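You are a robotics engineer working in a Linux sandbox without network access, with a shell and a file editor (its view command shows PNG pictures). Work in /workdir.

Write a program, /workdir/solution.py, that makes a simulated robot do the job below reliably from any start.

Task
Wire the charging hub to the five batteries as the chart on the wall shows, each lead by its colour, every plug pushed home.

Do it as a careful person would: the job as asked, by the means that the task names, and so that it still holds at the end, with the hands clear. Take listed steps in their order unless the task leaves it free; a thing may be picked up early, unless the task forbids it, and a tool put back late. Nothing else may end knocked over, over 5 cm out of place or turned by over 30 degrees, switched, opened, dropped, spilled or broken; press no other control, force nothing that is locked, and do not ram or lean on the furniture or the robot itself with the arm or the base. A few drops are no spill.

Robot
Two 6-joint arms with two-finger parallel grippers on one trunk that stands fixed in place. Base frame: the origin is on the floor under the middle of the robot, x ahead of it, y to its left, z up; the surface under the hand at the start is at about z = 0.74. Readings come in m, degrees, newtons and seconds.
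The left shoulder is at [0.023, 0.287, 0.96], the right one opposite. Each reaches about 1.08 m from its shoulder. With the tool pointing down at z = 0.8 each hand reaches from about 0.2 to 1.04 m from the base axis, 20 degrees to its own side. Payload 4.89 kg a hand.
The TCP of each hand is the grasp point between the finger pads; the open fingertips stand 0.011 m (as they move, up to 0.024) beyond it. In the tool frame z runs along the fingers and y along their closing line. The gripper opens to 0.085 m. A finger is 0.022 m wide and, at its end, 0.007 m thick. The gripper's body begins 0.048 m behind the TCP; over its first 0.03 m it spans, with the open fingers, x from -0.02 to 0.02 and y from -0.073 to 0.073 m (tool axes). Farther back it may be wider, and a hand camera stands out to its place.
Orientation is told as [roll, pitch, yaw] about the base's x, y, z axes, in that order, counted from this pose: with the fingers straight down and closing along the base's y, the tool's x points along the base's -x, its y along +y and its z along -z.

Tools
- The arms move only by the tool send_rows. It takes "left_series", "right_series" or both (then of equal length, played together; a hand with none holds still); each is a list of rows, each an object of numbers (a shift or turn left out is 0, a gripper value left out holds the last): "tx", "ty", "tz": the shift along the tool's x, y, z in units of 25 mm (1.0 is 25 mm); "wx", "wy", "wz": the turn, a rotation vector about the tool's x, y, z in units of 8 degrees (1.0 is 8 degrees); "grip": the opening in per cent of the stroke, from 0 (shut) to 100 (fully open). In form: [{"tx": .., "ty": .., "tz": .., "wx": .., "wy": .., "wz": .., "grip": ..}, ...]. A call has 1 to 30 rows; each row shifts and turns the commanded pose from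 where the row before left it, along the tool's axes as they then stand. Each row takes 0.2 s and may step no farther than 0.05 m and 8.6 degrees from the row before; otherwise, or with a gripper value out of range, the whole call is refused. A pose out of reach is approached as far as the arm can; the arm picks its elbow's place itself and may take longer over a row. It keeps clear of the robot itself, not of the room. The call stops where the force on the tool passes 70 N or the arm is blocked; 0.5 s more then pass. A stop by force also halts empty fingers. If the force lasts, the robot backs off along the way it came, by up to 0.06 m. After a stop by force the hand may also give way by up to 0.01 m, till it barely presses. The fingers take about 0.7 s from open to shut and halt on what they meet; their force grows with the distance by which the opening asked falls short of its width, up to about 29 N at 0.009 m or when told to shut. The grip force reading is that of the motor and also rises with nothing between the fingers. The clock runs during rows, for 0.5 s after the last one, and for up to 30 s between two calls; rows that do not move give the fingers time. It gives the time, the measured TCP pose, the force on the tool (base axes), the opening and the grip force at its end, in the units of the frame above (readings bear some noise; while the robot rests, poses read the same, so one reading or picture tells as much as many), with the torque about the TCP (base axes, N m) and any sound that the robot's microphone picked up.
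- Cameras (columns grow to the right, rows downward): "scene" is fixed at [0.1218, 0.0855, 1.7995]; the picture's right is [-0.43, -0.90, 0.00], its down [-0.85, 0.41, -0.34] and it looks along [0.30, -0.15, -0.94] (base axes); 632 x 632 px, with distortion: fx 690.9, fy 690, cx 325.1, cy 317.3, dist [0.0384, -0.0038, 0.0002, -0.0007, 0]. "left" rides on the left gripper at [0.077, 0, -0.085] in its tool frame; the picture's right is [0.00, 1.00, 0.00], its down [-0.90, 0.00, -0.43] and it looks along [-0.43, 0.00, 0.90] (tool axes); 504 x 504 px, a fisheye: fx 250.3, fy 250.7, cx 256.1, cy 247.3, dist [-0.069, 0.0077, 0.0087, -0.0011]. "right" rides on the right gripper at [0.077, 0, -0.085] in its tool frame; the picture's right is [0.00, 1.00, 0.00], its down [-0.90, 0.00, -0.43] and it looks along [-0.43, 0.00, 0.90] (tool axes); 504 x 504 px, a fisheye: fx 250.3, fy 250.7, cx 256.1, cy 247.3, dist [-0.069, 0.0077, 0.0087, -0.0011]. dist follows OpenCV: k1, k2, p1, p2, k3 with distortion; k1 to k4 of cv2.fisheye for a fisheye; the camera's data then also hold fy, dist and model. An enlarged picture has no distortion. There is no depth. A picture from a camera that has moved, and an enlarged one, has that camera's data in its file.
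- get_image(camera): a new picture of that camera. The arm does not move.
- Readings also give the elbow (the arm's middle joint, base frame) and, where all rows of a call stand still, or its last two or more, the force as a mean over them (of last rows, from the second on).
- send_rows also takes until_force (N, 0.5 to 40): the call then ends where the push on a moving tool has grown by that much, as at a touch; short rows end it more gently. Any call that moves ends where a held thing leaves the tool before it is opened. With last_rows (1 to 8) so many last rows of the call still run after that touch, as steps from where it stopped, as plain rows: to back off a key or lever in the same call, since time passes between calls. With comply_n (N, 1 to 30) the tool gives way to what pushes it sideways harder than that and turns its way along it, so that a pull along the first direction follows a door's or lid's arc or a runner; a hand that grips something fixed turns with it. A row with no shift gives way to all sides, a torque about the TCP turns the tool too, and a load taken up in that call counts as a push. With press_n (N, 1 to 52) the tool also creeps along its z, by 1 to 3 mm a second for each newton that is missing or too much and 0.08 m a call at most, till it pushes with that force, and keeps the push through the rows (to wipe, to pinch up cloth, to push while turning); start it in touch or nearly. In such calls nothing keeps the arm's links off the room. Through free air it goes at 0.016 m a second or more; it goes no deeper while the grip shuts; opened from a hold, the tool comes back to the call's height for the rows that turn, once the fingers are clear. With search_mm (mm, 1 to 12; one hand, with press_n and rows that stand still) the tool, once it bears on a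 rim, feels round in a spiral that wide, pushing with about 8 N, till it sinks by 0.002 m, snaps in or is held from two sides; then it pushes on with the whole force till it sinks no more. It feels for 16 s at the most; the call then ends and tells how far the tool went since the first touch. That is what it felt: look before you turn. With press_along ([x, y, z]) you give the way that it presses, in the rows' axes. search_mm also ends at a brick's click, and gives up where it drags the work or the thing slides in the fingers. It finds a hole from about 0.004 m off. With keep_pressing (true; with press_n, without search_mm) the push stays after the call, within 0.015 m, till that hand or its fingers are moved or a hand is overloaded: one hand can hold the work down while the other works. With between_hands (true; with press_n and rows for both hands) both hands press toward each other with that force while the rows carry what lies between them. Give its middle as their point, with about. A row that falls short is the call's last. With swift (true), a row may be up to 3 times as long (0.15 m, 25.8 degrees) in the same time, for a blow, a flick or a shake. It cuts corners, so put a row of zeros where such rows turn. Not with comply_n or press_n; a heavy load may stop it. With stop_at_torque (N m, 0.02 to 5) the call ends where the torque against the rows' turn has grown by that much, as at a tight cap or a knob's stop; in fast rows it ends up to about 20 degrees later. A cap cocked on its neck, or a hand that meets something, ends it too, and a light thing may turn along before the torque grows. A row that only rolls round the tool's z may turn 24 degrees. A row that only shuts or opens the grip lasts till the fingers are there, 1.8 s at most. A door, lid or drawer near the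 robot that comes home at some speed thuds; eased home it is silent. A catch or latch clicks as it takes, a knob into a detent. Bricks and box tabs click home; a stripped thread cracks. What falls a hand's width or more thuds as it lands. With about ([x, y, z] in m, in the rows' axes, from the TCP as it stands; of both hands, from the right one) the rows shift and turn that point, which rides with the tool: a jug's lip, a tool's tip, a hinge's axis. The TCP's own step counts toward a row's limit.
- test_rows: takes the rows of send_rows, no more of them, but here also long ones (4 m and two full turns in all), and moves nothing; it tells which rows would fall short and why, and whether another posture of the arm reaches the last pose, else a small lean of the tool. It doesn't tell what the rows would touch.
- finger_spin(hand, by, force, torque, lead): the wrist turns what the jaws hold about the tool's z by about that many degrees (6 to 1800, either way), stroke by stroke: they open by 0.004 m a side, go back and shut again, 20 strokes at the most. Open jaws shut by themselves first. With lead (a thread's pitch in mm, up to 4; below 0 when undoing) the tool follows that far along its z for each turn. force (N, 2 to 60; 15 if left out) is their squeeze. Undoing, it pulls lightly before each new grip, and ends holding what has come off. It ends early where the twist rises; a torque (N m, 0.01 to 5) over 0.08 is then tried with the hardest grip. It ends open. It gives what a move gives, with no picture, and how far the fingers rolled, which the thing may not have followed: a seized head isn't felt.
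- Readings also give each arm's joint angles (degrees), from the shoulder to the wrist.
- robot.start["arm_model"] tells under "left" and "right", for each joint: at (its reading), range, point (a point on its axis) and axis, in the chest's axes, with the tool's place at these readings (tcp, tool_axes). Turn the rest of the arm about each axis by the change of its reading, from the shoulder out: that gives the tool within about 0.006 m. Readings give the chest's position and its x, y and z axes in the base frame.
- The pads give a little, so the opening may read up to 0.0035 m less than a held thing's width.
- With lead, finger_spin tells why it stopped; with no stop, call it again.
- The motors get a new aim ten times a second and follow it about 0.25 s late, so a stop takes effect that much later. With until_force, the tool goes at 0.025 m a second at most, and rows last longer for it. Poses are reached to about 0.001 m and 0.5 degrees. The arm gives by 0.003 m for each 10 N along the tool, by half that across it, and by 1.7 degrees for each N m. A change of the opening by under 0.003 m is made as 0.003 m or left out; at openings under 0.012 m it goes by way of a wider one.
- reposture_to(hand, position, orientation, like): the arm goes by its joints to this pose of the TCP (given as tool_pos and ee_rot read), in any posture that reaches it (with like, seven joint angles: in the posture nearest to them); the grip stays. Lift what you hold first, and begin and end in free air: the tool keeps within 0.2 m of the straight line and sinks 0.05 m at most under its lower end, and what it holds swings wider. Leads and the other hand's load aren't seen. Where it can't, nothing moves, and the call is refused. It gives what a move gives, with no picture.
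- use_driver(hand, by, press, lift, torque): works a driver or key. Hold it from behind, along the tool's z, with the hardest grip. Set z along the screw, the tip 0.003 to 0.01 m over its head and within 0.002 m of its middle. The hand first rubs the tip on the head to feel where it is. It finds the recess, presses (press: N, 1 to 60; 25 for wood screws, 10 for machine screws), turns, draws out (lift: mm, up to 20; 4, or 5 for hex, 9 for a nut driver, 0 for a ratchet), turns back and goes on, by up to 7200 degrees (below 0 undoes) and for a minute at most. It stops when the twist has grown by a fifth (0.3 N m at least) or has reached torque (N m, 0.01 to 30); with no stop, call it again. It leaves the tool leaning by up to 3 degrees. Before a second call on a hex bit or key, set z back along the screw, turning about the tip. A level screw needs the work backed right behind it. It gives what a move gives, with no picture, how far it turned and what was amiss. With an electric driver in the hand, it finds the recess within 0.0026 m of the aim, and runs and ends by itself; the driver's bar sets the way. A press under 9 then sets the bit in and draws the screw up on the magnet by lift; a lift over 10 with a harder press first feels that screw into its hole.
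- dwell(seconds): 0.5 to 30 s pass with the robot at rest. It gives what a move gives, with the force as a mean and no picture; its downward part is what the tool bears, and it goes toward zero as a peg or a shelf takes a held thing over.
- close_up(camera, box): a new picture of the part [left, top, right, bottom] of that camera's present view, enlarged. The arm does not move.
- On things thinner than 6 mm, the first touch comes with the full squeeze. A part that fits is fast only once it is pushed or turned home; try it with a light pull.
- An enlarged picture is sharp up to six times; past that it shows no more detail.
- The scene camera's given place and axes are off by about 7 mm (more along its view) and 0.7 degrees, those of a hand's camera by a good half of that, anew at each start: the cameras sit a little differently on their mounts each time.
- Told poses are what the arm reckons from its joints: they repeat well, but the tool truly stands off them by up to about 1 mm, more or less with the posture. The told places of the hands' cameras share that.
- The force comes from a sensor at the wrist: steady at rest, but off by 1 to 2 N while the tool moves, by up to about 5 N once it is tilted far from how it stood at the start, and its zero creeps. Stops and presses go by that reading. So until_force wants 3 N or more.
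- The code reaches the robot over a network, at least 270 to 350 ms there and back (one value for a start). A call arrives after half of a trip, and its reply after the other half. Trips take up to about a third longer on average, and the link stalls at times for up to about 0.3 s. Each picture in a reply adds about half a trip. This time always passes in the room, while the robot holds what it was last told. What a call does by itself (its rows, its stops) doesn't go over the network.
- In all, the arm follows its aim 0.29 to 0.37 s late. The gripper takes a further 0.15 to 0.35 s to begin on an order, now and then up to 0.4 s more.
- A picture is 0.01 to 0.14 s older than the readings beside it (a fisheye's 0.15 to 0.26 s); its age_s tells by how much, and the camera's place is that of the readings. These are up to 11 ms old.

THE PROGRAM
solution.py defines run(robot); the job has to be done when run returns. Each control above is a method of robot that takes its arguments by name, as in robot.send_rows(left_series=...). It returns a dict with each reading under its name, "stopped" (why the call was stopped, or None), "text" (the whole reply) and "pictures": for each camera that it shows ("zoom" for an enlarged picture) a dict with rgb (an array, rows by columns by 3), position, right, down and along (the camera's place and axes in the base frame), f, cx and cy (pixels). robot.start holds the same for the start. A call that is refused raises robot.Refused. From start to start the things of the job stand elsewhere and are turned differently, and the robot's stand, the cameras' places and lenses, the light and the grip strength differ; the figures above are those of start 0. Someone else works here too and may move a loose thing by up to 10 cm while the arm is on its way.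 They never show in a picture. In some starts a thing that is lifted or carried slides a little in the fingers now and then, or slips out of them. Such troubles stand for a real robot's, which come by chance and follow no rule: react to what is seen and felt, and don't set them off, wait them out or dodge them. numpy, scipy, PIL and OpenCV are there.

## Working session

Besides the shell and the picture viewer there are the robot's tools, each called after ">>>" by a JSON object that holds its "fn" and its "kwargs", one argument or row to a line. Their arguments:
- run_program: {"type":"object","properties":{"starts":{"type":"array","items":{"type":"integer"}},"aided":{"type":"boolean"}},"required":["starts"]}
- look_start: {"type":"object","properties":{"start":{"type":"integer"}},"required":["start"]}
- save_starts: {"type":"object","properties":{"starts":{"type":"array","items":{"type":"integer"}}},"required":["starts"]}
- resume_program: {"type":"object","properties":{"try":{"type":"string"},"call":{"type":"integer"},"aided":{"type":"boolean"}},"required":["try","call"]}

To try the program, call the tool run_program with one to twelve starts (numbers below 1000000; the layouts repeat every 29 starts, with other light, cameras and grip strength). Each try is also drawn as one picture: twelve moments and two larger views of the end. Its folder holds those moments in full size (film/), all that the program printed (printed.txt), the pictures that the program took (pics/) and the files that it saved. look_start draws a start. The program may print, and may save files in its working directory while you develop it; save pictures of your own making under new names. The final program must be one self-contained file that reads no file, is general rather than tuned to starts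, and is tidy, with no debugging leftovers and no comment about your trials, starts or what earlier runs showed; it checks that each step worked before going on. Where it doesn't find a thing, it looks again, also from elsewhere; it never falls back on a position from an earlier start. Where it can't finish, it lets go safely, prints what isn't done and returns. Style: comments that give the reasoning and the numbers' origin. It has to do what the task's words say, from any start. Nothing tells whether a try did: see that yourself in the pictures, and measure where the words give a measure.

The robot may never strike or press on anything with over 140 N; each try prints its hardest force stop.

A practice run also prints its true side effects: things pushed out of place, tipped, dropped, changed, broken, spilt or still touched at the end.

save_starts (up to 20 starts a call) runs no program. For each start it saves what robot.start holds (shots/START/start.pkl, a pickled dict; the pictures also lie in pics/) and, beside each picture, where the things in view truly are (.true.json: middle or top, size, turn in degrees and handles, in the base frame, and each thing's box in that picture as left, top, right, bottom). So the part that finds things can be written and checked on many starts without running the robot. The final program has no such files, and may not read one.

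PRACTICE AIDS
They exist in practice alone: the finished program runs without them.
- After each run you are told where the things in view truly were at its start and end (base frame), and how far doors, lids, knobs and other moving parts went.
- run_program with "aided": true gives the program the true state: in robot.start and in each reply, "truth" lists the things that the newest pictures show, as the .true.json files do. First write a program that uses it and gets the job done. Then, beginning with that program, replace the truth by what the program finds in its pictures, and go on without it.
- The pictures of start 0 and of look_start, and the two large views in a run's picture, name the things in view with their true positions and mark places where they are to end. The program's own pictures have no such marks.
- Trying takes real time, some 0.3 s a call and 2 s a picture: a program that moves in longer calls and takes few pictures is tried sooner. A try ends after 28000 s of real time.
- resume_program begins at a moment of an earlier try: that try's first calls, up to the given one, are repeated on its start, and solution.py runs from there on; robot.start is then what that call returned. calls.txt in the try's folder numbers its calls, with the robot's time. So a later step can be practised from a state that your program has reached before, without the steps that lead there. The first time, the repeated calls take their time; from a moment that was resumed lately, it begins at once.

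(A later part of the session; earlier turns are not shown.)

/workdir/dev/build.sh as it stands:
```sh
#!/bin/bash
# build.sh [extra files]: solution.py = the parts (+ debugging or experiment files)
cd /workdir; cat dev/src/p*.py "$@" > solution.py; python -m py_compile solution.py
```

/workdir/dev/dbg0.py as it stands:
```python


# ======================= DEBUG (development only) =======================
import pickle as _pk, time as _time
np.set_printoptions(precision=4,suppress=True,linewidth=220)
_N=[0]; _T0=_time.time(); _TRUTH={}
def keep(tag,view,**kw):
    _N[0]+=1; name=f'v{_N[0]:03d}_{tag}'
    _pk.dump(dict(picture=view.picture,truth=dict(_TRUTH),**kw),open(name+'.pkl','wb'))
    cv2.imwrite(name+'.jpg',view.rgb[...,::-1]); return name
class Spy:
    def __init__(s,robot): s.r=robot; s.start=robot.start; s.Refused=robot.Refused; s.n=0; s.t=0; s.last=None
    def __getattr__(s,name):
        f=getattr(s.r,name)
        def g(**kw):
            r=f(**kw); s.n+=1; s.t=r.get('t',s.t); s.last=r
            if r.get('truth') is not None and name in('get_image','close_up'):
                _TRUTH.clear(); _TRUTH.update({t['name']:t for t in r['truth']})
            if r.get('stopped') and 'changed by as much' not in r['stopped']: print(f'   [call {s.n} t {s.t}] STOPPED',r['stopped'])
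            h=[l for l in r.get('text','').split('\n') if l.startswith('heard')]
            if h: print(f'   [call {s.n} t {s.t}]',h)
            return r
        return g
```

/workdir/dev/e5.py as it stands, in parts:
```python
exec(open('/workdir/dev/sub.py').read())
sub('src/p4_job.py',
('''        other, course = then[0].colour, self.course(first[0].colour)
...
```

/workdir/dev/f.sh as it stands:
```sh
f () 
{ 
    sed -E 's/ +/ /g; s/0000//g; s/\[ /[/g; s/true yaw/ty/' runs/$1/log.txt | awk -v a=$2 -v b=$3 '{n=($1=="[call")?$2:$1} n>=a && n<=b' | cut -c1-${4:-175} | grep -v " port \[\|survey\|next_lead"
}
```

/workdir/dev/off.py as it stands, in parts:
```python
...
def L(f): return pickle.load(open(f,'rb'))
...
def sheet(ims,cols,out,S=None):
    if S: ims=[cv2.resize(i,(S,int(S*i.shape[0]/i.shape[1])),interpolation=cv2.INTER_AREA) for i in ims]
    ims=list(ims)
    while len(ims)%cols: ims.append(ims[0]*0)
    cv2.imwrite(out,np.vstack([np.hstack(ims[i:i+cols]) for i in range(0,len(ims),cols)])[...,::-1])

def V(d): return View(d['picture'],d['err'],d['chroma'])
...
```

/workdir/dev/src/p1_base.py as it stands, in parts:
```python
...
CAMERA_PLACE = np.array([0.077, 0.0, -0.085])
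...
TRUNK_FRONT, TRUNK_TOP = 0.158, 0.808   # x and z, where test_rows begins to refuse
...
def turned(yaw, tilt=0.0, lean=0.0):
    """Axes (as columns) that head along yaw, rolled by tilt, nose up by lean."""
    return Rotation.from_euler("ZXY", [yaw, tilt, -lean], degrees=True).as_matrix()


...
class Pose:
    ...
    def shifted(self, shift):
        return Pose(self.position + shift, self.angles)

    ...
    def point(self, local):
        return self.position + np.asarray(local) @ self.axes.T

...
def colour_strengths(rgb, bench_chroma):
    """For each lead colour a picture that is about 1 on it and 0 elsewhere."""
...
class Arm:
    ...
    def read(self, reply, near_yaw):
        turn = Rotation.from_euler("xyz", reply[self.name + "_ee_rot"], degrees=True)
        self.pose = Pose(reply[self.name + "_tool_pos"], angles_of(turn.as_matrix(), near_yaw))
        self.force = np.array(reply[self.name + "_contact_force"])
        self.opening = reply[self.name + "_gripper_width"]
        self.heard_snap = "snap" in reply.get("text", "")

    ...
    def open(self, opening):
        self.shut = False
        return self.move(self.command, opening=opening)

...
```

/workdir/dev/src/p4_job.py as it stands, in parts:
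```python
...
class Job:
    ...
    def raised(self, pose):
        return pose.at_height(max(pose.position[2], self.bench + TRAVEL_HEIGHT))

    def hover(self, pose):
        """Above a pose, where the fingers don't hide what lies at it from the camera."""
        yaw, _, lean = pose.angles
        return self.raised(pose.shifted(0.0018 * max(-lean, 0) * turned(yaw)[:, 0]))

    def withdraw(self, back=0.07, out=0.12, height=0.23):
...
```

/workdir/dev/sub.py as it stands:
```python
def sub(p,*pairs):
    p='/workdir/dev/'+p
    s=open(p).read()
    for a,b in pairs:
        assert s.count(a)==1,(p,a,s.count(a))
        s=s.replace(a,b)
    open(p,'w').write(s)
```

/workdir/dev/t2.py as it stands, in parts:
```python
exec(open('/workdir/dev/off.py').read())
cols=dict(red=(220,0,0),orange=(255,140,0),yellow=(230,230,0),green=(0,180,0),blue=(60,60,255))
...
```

```bash
cd /workdir; grep -v "next_lead" runs/047_start97/log.txt | cut -c1-220 | sed 's/  */ /g' | head -34; ls runs/047_start97 | head -20
```

```text
 2 0.0 survey v002 real 1084 bW(-259,6,81) 
 2 0.0 move_aside <blue wide [183.2 5.5 745.6] a[81. 0. 0.]>
 2 0.0 move_aside -> False
 2 0.0 drag_out <blue wide [183.2 5.5 745.6] a[81. 0. 0.]>
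 5 541.4 loose v003_examine <blue wide [188. 7.2 748.2] a[88.7 65.9 -2.3]> 0.5900 err [ 4. -0.3 4.2] true yaw 80.0000 tilt 90 (0.7400, 0.7490)
 5 541.4 drag_out -> False
 5 541.4 tow <blue wide [183.2 5.5 745.6] a[81. 0. 0.]>
 7 545.2 NO REACH left <[ 299.7 -278.8 767.6] [-5. 0. 0.]> (row 2, 3, 4, 5 (row 2: the arm would meet the other arm; short by 0.063 m and 8.0 degrees; another posture of the arm reaches the last pose))
 7 545.2 tow -> False
 7 545.2 pick_up (<blue wide [183.2 5.5 745.6] a[81. 0. 0.]>)
 7 545.2 pick_up -> ()
 10 548.1 survey v005 real 1125 bW(-258,6,81) 
 10 548.1 move_aside <blue wide [183.8 6. 745.6] a[81. 0. 0.]>
 10 548.1 move_aside -> False
 10 548.1 drag_out <blue wide [183.8 6. 745.6] a[81. 0. 0.]>
 13 552.4 loose v006_examine <blue wide [187.9 7.3 747.3] a[88.8 68.6 -1.4]> 0.6100 err [ 3.9 -0.2 3.3] true yaw 81.0000 tilt 90 (0.7400, 0.7490)
 13 552.4 drag_out -> False
 13 552.4 tow <blue wide [183.8 6. 745.6] a[81. 0. 0.]>
 15 557.0 NO REACH left <[ 299.6 -278.9 767.6] [-5. 0. 0.]> (row 2, 3, 4, 5 (row 2: the arm would meet the other arm; short by 0.065 m and 8.0 degrees; another posture of the arm reaches the last pose))
 15 557.0 tow -> False
 15 557.0 pick_up (<blue wide [183.8 6. 745.6] a[81. 0. 0.]>)
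 15 557.0 pick_up -> ()
 18 559.8 survey v008 real 1168 bW(-258,6,81) 
 18 559.8 move_aside <blue wide [183.7 5.7 745.6] a[81. 0. 0.]>
 18 559.8 move_aside -> False
 18 559.8 drag_out <blue wide [183.7 5.7 745.6] a[81. 0. 0.]>
 21 564.1 loose v009_examine <blue wide [187.8 7.1 747. ] a[89.6 68.8 -1.3]> 0.5800 err [ 3.8 -0.4 3. ] true yaw 80.0000 tilt 90 (0.7400, 0.7490)
 21 564.1 drag_out -> False
 21 564.1 tow <blue wide [183.7 5.7 745.6] a[81. 0. 0.]>
 21 564.1 tow -> False
 21 564.1 pick_up (<blue wide [183.7 5.7 745.6] a[81. 0. 0.]>)
 21 564.1 pick_up -> ()
 24 569.6 survey v011 real 1209 bW(-258,5,81) 
 24 569.6 tow <blue wide [183.7 5.4 745.6] a[81. 0. 0.]>
calls.txt
film
film.png
log.txt
pics
printed.txt
solution.py
v001_look_left.jpg
v001_look_left.pkl
v002_look_right.jpg
v002_look_right.pkl
v003_examine.jpg
v003_examine.pkl
v004_look_left.jpg
v004_look_left.pkl
v005_look_right.jpg
v005_look_right.pkl
v006_examine.jpg
v006_examine.pkl
v007_look_left.jpg
```

```bash
cd /workdir; cat > /tmp/t.py <<'E'
exec(open('/workdir/dev/off.py').read())
d=L('runs/047_start97/v003_examine.pkl'); v=V(d)
s=colour_strengths(v.rgb,v.bench_chroma)['blue']
a=cv2.imread('runs/047_start97/v003_examine.jpg')[...,::-1]
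sheet([v.rgb,np.ascontiguousarray(a),np.repeat((s.clip(0,1.5)*170).astype(np.uint8)[...,None],3,2)],3,'v/a.png',420)
E
python /tmp/t.py
```

```text
(no output)
```

View /workdir/v/a.png

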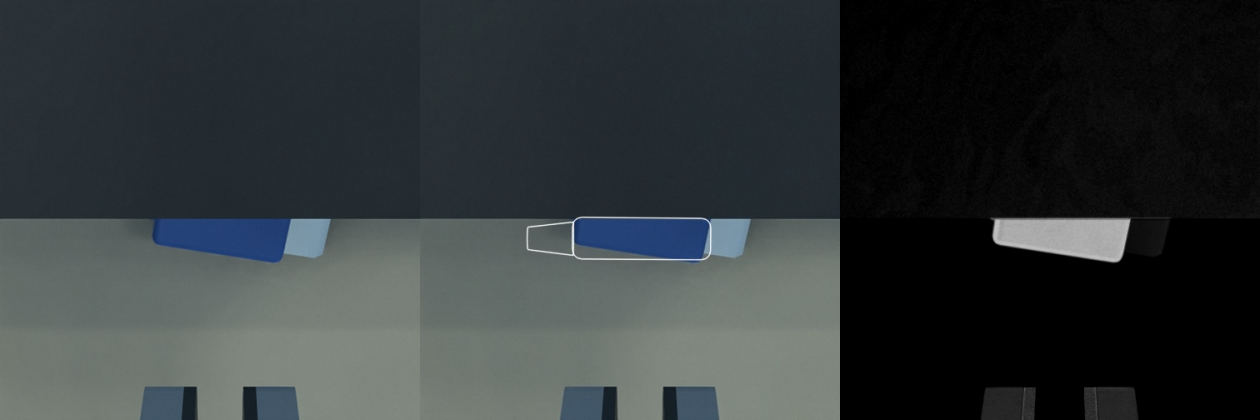

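```bash
cd /workdir/dev; python - <<'E'
exec(open('/workdir/dev/sub.py').read())
sub('src/p4_job.py',
("""        \"\"\"Above a pose, where the fingers don't hide what lies at it from the camera.\"\"\"
        yaw, _, lean = pose.angles
        return self.raised(pose.shifted(0.0018 * max(-lean, 0) * turned(yaw)[:, 0]))
""","""        \"\"\"Above a pose, where neither fingers nor trunk hide what lies at it from the camera.\"\"\"
        yaw, _, lean = pose.angles
        pose = pose.shifted(0.0018 * max(-lean, 0) * turned(yaw)[:, 0])
        return self.raised(pose.shifted(max(TRUNK_FRONT - pose.point(CAMERA_PLACE)[0], 0) * X))
"""))
E
cd /workdir; dev/mkresume.sh 045_start97 71 10 ""
```

```text
(no output)
```

>>> {"fn": "resume_program", "kwargs": {
  "try": "045_start97",
  "call": 303,
  "aided": true
}}

```text
start 97: the program ran to its end; ended at 610 s after 49 calls; force stops 0; side effects: none; picture: runs/048_start97/film.png
truly, at the start (base frame, m): red lead middle [0.362, -0.108, 0.743]; red wide plug middle [0.325, 0.163, 0.744], turned 8.0 degrees; red small plug middle [0.4, -0.377, 0.744], turned -172.0 degrees; blue lead middle [0.259, -0.28, 0.742]; blue wide plug middle [0.225, -0.013, 0.744], turned -3.0 degrees; blue small plug middle [0.299, -0.546, 0.744], turned -174.0 degrees; yellow lead middle [0.367, -0.188, 0.742]; yellow wide plug middle [0.356, 0.086, 0.744], turned 3.0 degrees; yellow small plug middle [0.378, -0.46, 0.744], turned -178.0 degrees; green lead middle [0.274, -0.2, 0.743]; green wide plug middle [0.29, 0.072, 0.745], turned 5.0 degrees; green small plug middle [0.246, -0.472, 0.744], turned 175.0 degrees; orange lead middle [0.289, -0.037, 0.743]; orange wide plug middle [0.319, 0.236, 0.744],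 turned -8.0 degrees; orange small plug middle [0.271, -0.309, 0.747], turned -178.0 degrees
truly, at the end (base frame, m): red lead middle [0.325, -0.121, 0.753]; red wide plug middle [0.427, 0.071, 0.776], turned -90.0 degrees; red small plug middle [0.425, -0.315, 0.776], turned -90.0 degrees; blue lead middle [0.301, -0.115, 0.756]; blue wide plug middle [0.427, 0.033, 0.776], turned -90.0 degrees; blue small plug middle [0.425, -0.203, 0.776], turned -90.0 degrees; yellow lead middle [0.344, -0.216, 0.752]; yellow wide plug middle [0.426, -0.005, 0.776], turned -90.0 degrees; yellow small plug middle [0.425, -0.427, 0.776], turned -90.0 degrees; green lead middle [0.298, -0.147, 0.753]; green wide plug middle [0.427, -0.043, 0.776], turned -90.0 degrees; green small plug middle [0.425, -0.259, 0.776], turned -90.0 degrees; orange lead middle [0.315, -0.224, 0.753]; orange wide plug middle [0.427, -0.081, 0.776], turned -90.0 degrees; orange small plug middle [0.425, -0.371, 0.776], turned -90.0 degrees
home 10 steps 2 drags 1 tows 0 putdowns 0 asides 0 snaps 1 pops 0 failedmoves 0 real 255
```

```bash
cd /workdir; grep -n "inspect\|again\|pop\|FAILED" runs/045_start95/log.txt runs/045_start100/log.txt | cut -c1-200; . dev/f.sh; f 045_start95 305 339 | cut -c1-170
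```

```text
runs/045_start95/log.txt:216: 296  524.1 inspect
runs/045_start95/log.txt:227: 308  529.0 inspect -> False
runs/045_start95/log.txt:228: 308  529.0 plug_in_again <blue wide [422.7 233.6 776. ] a[0.9 1.9 1.7]>
runs/045_start95/log.txt:243: 326  568.4 plug_in_again -> None
runs/045_start95/log.txt:244: 326  568.4 inspect
runs/045_start95/log.txt:259: 338  572.2 inspect -> True
runs/045_start100/log.txt:216: 300  545.6 inspect
runs/045_start100/log.txt:228: 312  549.8 inspect -> False
runs/045_start100/log.txt:229: 312  549.8 plug_in_again <yellow wide [476.9  -6.7 776.7] a[ 5.3 -0.5  1.4]>
runs/045_start100/log.txt:233:   [call 320 t 574.0] ['heard: pop']
runs/045_start100/log.txt:236: 322  576.1       MOVE FAILED carry left <[456.4  -8.5 865.7] [-0.5  0.1 -1.4]> <[455.6  -8.2 865.3] [-0.3  0.1 -1.1]> [ 0.2  0.5 -1.3]
runs/045_start100/log.txt:242: 327  590.7 plug_in_again -> None
runs/045_start100/log.txt:273: 368  668.7 inspect
runs/045_start100/log.txt:288: 380  673.3 inspect -> False
runs/045_start100/log.txt:289: 380  673.3 plug_in_again <yellow small [ 475.9 -423.8  774.9] a[-14.5  -0.3   1. ]>
runs/045_start100/log.txt:293:   [call 388 t 698.1] ['heard: pop']
runs/045_start100/log.txt:305: 399  721.3 plug_in_again -> None
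runs/045_start100/log.txt:306: 399  721.3 inspect
runs/045_start100/log.txt:317: 411  725.3 inspect -> True
 305 529.0 fit v069_check_port <green small [427.8 -59.1 775.5] a[-0.1 1.3 0.7]> 0.7900 moved [4.1 0.3 0.2] err [0.8 -0.1 -0.5] ty 0. tilt 91 (0.7710, 0.7810)
 306 529.0 fit v070_check_port <red small [427.7 -115.5 775.5] a[-0.4 1.2 0.3]> 0.8800 moved [4.2 -0.1 0. ] err [0.7 -0.5 -0.5] ty 0. tilt 90 (0.7710, 0.7810)
 307 529.0 fit v071_check_port <orange small [427.1 -171.3 775.4] a[-0.9 -0.6 -0.3]> 0.8600 moved [3.9 -0.1 -0.2] err [0.1 -0.3 0.5] ty 0. tilt 92 (0.7700, 0.7810)
 308 529.0 fit v072_check_port <yellow small [427.2 -227.5 775.1] a[-0.6 1. -0.4]> 0.8300 moved [4.4 -0.2 -0.6] err [0.2 -0.5 -0.9] ty 0. tilt 90 (0.7710, 0.7810)
 308 529.0 inspect -> False
 308 529.0 plug_in_again <blue wide [422.7 233.6 776. ] a[0.9 1.9 1.7]>
 313 546.3 touch_down -> -0.0005 left <[416.7 233.5 795.3] [0.9 0. 0. ]>
 314 547.7 light -> 0.0175 asked 0.0173 force 1.4000
 315 549.2 close -> 0.0173 23.9000 z 30.9000
 316 551.2 plug_in left <blue wide [4.9 0. -19.1] a[-0. 1.2 1.5]>
 318 553.7 carry -> True <[401.6 233.6 795.9] [0.3 -1.2 -1.5]>
 319 553.7 fit v073_measure_hold <blue wide [405.5 234.1 776.5] a[0.6 0.2 -1. ]> 0.8400 moved [0.2 0.5 -0.2] err [1. 1.1 0.5] ty 0. tilt 89 (0.7710, 0.7820)
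 320 555.7 True tip [-6.1 0.4 -0.5] [-0.1 -0.8 -0.8] F [-0.9 0.4 -0.1] 0.0173
 321 556.9 True tip [-2.8 -0.2 0.5] [-0.1 -0.8 -0.8] F [-0.1 0.3 -0.5] 0.0173
 322 559.9 12 False tip [4.9 -0. -0.5] [-0.1 -0.9 -1. ] F [1.7 0.7 -0.1] 0.0167
 [call 323 t 564.1] ['heard: snap']
 323 564.1 31 False tip [12.1 -0.1 -2.1] [-0.2 -0.8 -2.2] F [-25.6 1.5 3.2] 0.0167
 324 565.3 True tip [12.1 -0.2 -2.1] [-0.2 -0.7 -2. ] F [2.6 1.7 -0.7] 0.0167
 326 568.4 plug_in -> True
 326 568.4 plug_in_again -> None
 326 568.4 inspect
 329 572.2 fit v074_check_port <red wide [427.7 271.5 777.5] a[-1.5 -0.5 4.4]> 0.7700 moved [4.4 -0.3 1.8] err [0.2 0.5 1.4] ty 0. tilt 90 (0.7710, 0.7810)
 330 572.2 fit v075_check_port <blue wide [427.6 233.6 776.9] a[0.1 0.6 2.2]> 0.5800 moved [4.2 0.3 0.6] err [1.1 0.6 0.9] ty 0. tilt 91 (0.7710, 0.7810)
 330 572.2 fit v075_check_port <blue wide [427.6 233.6 777.1] a[0.2 0.8 1.9]> 0.5800 moved [4. -0.7 0.8] err [1.1 0.6 1.1] ty 0. tilt 91 (0.7710, 0.7810)
 330 572.2 fit v075_check_port <blue wide [427.7 233.7 776.7] a[0. 0.3 2.6]> 0.5800 moved [4. 1.3 0.5] err [1.2 0.7 0.7] ty 0. tilt 91 (0.7710, 0.7810)
 330 572.2 fit v075_check_port <blue wide [427.6 231.9 778.8] a[9. 0.9 3.1]> 0.1800 moved [3.9 -1.1 2.8] err [1.1 -1.2 2.8] ty 0. tilt 91 (0.7710, 0.7810)
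 330 572.2 fit v075_check_port <blue wide [428.4 234.3 777.7] a[-7.4 0.4 4.1]> 0.3100 moved [4.6 1.3 2. ] err [1.9 1.4 1.7] ty 0. tilt 91 (0.7710, 0.7810)
 331 572.2 fit v076_check_port <yellow wide [427.9 195.5 777.2] a[0.3 0.8 1.9]> 0.9000 moved [4.2 0.2 0.8] err [0.4 0.5 1.2] ty 0. tilt 90 (0.7710, 0.7810)
 332 572.2 fit v077_check_port <green wide [428.1 157.7 777.6] a[1. -1. 3.9]> 0.9000 moved [4.3 0.5 1.7] err [0.6 0.7 1.5] ty 0. tilt 90 (0.7710, 0.7810)
 333 572.2 fit v078_check_port <orange wide [428.2 119.6 777.1] a[0.9 1.3 1.9]> 0.8700 moved [4.2 0.5 0.7] err [0.7 0.6 1. ] ty 0. tilt 90 (0.7710, 0.7810)
 334 572.2 fit v079_check_port <blue small [428.4 -3.1 775.4] a[-0. -1.4 -0. ]> 0.8400 moved [4.4 0.4 -0.2] err [1.4 -0.1 -0.6] ty 0. tilt 90 (0.7710, 0.7810)
 335 572.2 fit v080_check_port <green small [427.9 -59.2 775.5] a[-0.1 1.6 0.7]> 0.7800 moved [4.1 0.3 0.1] err [0.9 -0.2 -0.5] ty 0. tilt 91 (0.7710, 0.7810)
 336 572.2 fit v081_check_port <red small [427.7 -115.6 775.5] a[-0.4 1.2 0.2]> 0.8900 moved [4.2 -0.2 -0. ] err [0.7 -0.6 -0.5] ty 0. tilt 90 (0.7710, 0.7810)
 337 572.2 fit v082_check_port <orange small [427.1 -171.4 775.4] a[-0.9 -0.6 -0.4]> 0.8700 moved [4. -0.2 -0.3] err [0.2 -0.4 0.4] ty 0. tilt 92 (0.7700, 0.7810)
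 338 572.2 fit v083_check_port <yellow small [427.3 -227.6 775.1] a[-0.6 2. -0.4]> 0.8400 moved [4.4 -0.2 -0.6] err [0.3 -0.5 -0.9] ty 0. tilt 90 (0.7710, 0.7810)
 338 572.2 inspect -> True
```

```bash
cd /workdir; n=$(grep -n "plug_in left <blue wide" runs/045_start95/log.txt | head -1 | cut -d: -f1); sed -n "$n,+16p" runs/045_start95/log.txt | cut -c1-170 | sed 's/  */ /g'; grep -n "v064\|v06[23]" runs/045_start95/log.txt | cut -c1-200 | sed 's/  */ /g'; echo; grep "check_port <yellow" runs/045_start100/log.txt | cut -c1-200 | sed 's/  */ /g'; . dev/f.sh; f 045_start100 312 327 | cut -c1-170
```

```text
 274 485.1 plug_in left <blue wide [ 0.3 0. -27.2] a[ -0. -3.9 -27.4]>
 276 487.4 carry -> True <[393.2 231.5 796.7] [ 0.3 3.9 27.4]>
 277 487.4 fit v061_measure_hold <blue wide [407.1 233.1 772.8] a[ 0.1 -3.3 0.9]> 0.8300 moved [ 2. -0.4 0.5] err [ 2.6 0.1 -0.2] true yaw 0.0000 tilt 91 (0.7670, 
 277 487.4 port [ 0. -0.17 0.41]
 278 489.4 True tip [-5.7 -0.5 -0.4] [ 0.4 7. 26.2] F [-0.5 -0.3 -0.1] 0.0175
 279 490.5 True tip [-2.7 0.6 0.8] [ 0.5 6.9 26.3] F [ 0. -0.9 -0.5] 0.0175
 280 494.1 12 False tip [7.5 0.4 0.1] [ 0.5 7.1 26.4] F [-0.4 -0.6 -0.1] 0.0173
 281 498.3 31 True tip [17.5 0.4 -1.5] [ 0.2 7. 25. ] F [-20.8 -0.6 0.7] 0.0173
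 282 499.5 True tip [17.6 0.3 -1.6] [ 0.2 6.9 25. ] F [-0.8 0.5 0.1] 0.0173
 283 501.1 6 False tip [16.4 0.1 -1.6] [ 0.2 6.9 25.2] F [-1.9 -0.5 -0.2] 0.0173
 285 504.8 plug_in -> True
 285 504.8 plug_in right <blue small [ 2.6 0. -25.1] a[ -0. 3.7 -13.7]>
 288 509.2 carry -> True <[401.1 -1.7 797.2] [-0.2 -3.7 13.7]>
 289 509.2 fit v062_measure_hold <blue small [408.7 -3.7 773.4] a[-0.1 2.4 -0. ]> 0.8200 moved [-0.8 -0.3 -0.3] err [-0.3 0.3 0.4] true yaw 1.0000 tilt 90 (0.7680,
 289 509.2 port [0. 0.02 0.12]
 290 511.1 True tip [-6. -0.3 -0. ] [-0.4 -6.2 13.6] F [ 0.2 0.6 -0.9] 0.0135
 291 512.3 True tip [-3.4 0.4 -0.3] [-0.3 -6.2 13.6] F [ 0. 0.6 -1. ] 0.0135
207: 289 509.2 fit v062_measure_hold <blue small [408.7 -3.7 773.4] a[-0.1 2.4 -0. ]> 0.8200 moved [-0.8 -0.3 -0.3] err [-0.3 0.3 0.4] true yaw 1.0000 tilt 90 (0.7680, 0.7780)
217: 299 529.0 fit v063_check_port <red wide [428.1 270.9 777.5] a[-1.9 -0.5 5.1]> 0.7700 moved [ 4.7 -1. 2. ] err [ 0.6 -0.1 1.4] true yaw 0.0000 tilt 90 (0.7710, 0.7810)
218: 300 529.0 fit v064_check_port <blue wide [422.7 233.6 776. ] a[0.9 1.9 1.7]> 0.8600 moved [-0.8 0.5 -0.4] err [ 1.2 0.6 -0. ] true yaw 1.0000 tilt 90 (0.7710, 0.7810)

 305 549.8 fit v064_check_port <yellow wide [476.9 -6.7 776.7] a[ 5.3 -0.5 1.4]> 0.8900 moved [ 3.3 -0.3 0.4] err [0.4 0.3 0.7] true yaw 5.0000 tilt 89 (0.7710, 0.7810)
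 312 549.8 fit v071_check_port <yellow small [ 475.7 -423.8 775. ] a[-14.4 -0. 0.7]> 0.8500 moved [ 3.1 0. -0.8] err [-0.2 -1.3 -1. ] true yaw -14.0000 tilt 90 (0.7710, 0.7810)
 373 673.3 fit v082_check_port <yellow wide [477.7 -4.9 776.8] a[-0.3 0. 1.5]> 0.9000 moved [4.3 0. 0.6] err [0.2 0.1 0.8] true yaw 0.0000 tilt 90 (0.7710, 0.7810)
 380 673.3 fit v089_check_port <yellow small [ 475.9 -423.8 774.9] a[-14.5 -0.3 1. ]> 0.8500 moved [ 3.2 0.1 -0.8] err [-0.1 -1.3 -1.1] true yaw -14.0000 tilt 91 (0.7710, 0.7810)
 404 725.3 fit v093_check_port <yellow wide [477.6 -4.9 776.8] a[-0.2 0.1 1.7]> 0.9000 moved [4.1 0. 0.6] err [0.1 0.1 0.7] true yaw 0.0000 tilt 90 (0.7710, 0.7810)
 411 725.3 fit v100_check_port <yellow small [ 476.7 -428.1 775.6] a[-0.6 0.8 -0. ]> 0.8300 moved [ 4.5 -0.7 -0.5] err [-0.3 -1.1 -0.4] true yaw 0.0000 tilt 90 (0.7710, 0.7810)
 312 549.8 fit v071_check_port <yellow small [475.7 -423.8 775. ] a[-14.4 -0. 0.7]> 0.8500 moved [3.1 0. -0.8] err [-0.2 -1.3 -1. ] ty -14. tilt 90 (0.7710, 0.7810)
 312 549.8 inspect -> False
 312 549.8 plug_in_again <yellow wide [476.9 -6.7 776.7] a[5.3 -0.5 1.4]>
 317 567.8 touch_down -> 0.0002 left <[470.9 -7.2 796. ] [5.3 0. 0. ]>
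 318 569.5 light -> 0.0171 asked 0.0171 force 0.2000
 319 571.8 close -> 0.0171 23.2000 z 31.1000
 [call 320 t 574.0] ['heard: pop']
 320 574.0 plug_in left <yellow wide [6.1 0. -18.8] a[-0. -0.1 1.1]>
 [call 322 t 576.1] STOPPED stopped in row 3 (left hand): the held thing left the tool; the commanded pose is now the measured one
 322 576.1 MOVE FAILED carry left <[456.4 -8.5 865.7] [-0.5 0.1 -1.4]> <[455.6 -8.2 865.3] [-0.3 0.1 -1.1]> [0.2 0.5 -1.3]
 322 576.1 carry -> False <[450.2 -4.8 795.3] [-0.3 0.1 -1.1]>
 322 576.1 plug_in -> False
 322 576.1 put_down left <yellow wide [6.1 0. -18.8] a[-0. -0.1 1.1]> <yellow wide [407.9 -13.3 743.5] a[5.3 -0.5 1.4]>
 325 587.4 carry -> True <[407.2 -16.1 781.7] [96. 0. -1.1]>
 327 590.7 put_down -> None
 327 590.7 plug_in_again -> None
```

```bash
cd /workdir; awk 'length>100' dev/src/*.py; dev/build.sh dev/dbg0.py dev/dbg.py; cp -r dev/src dev/src_049
```

```text
(no output)
```

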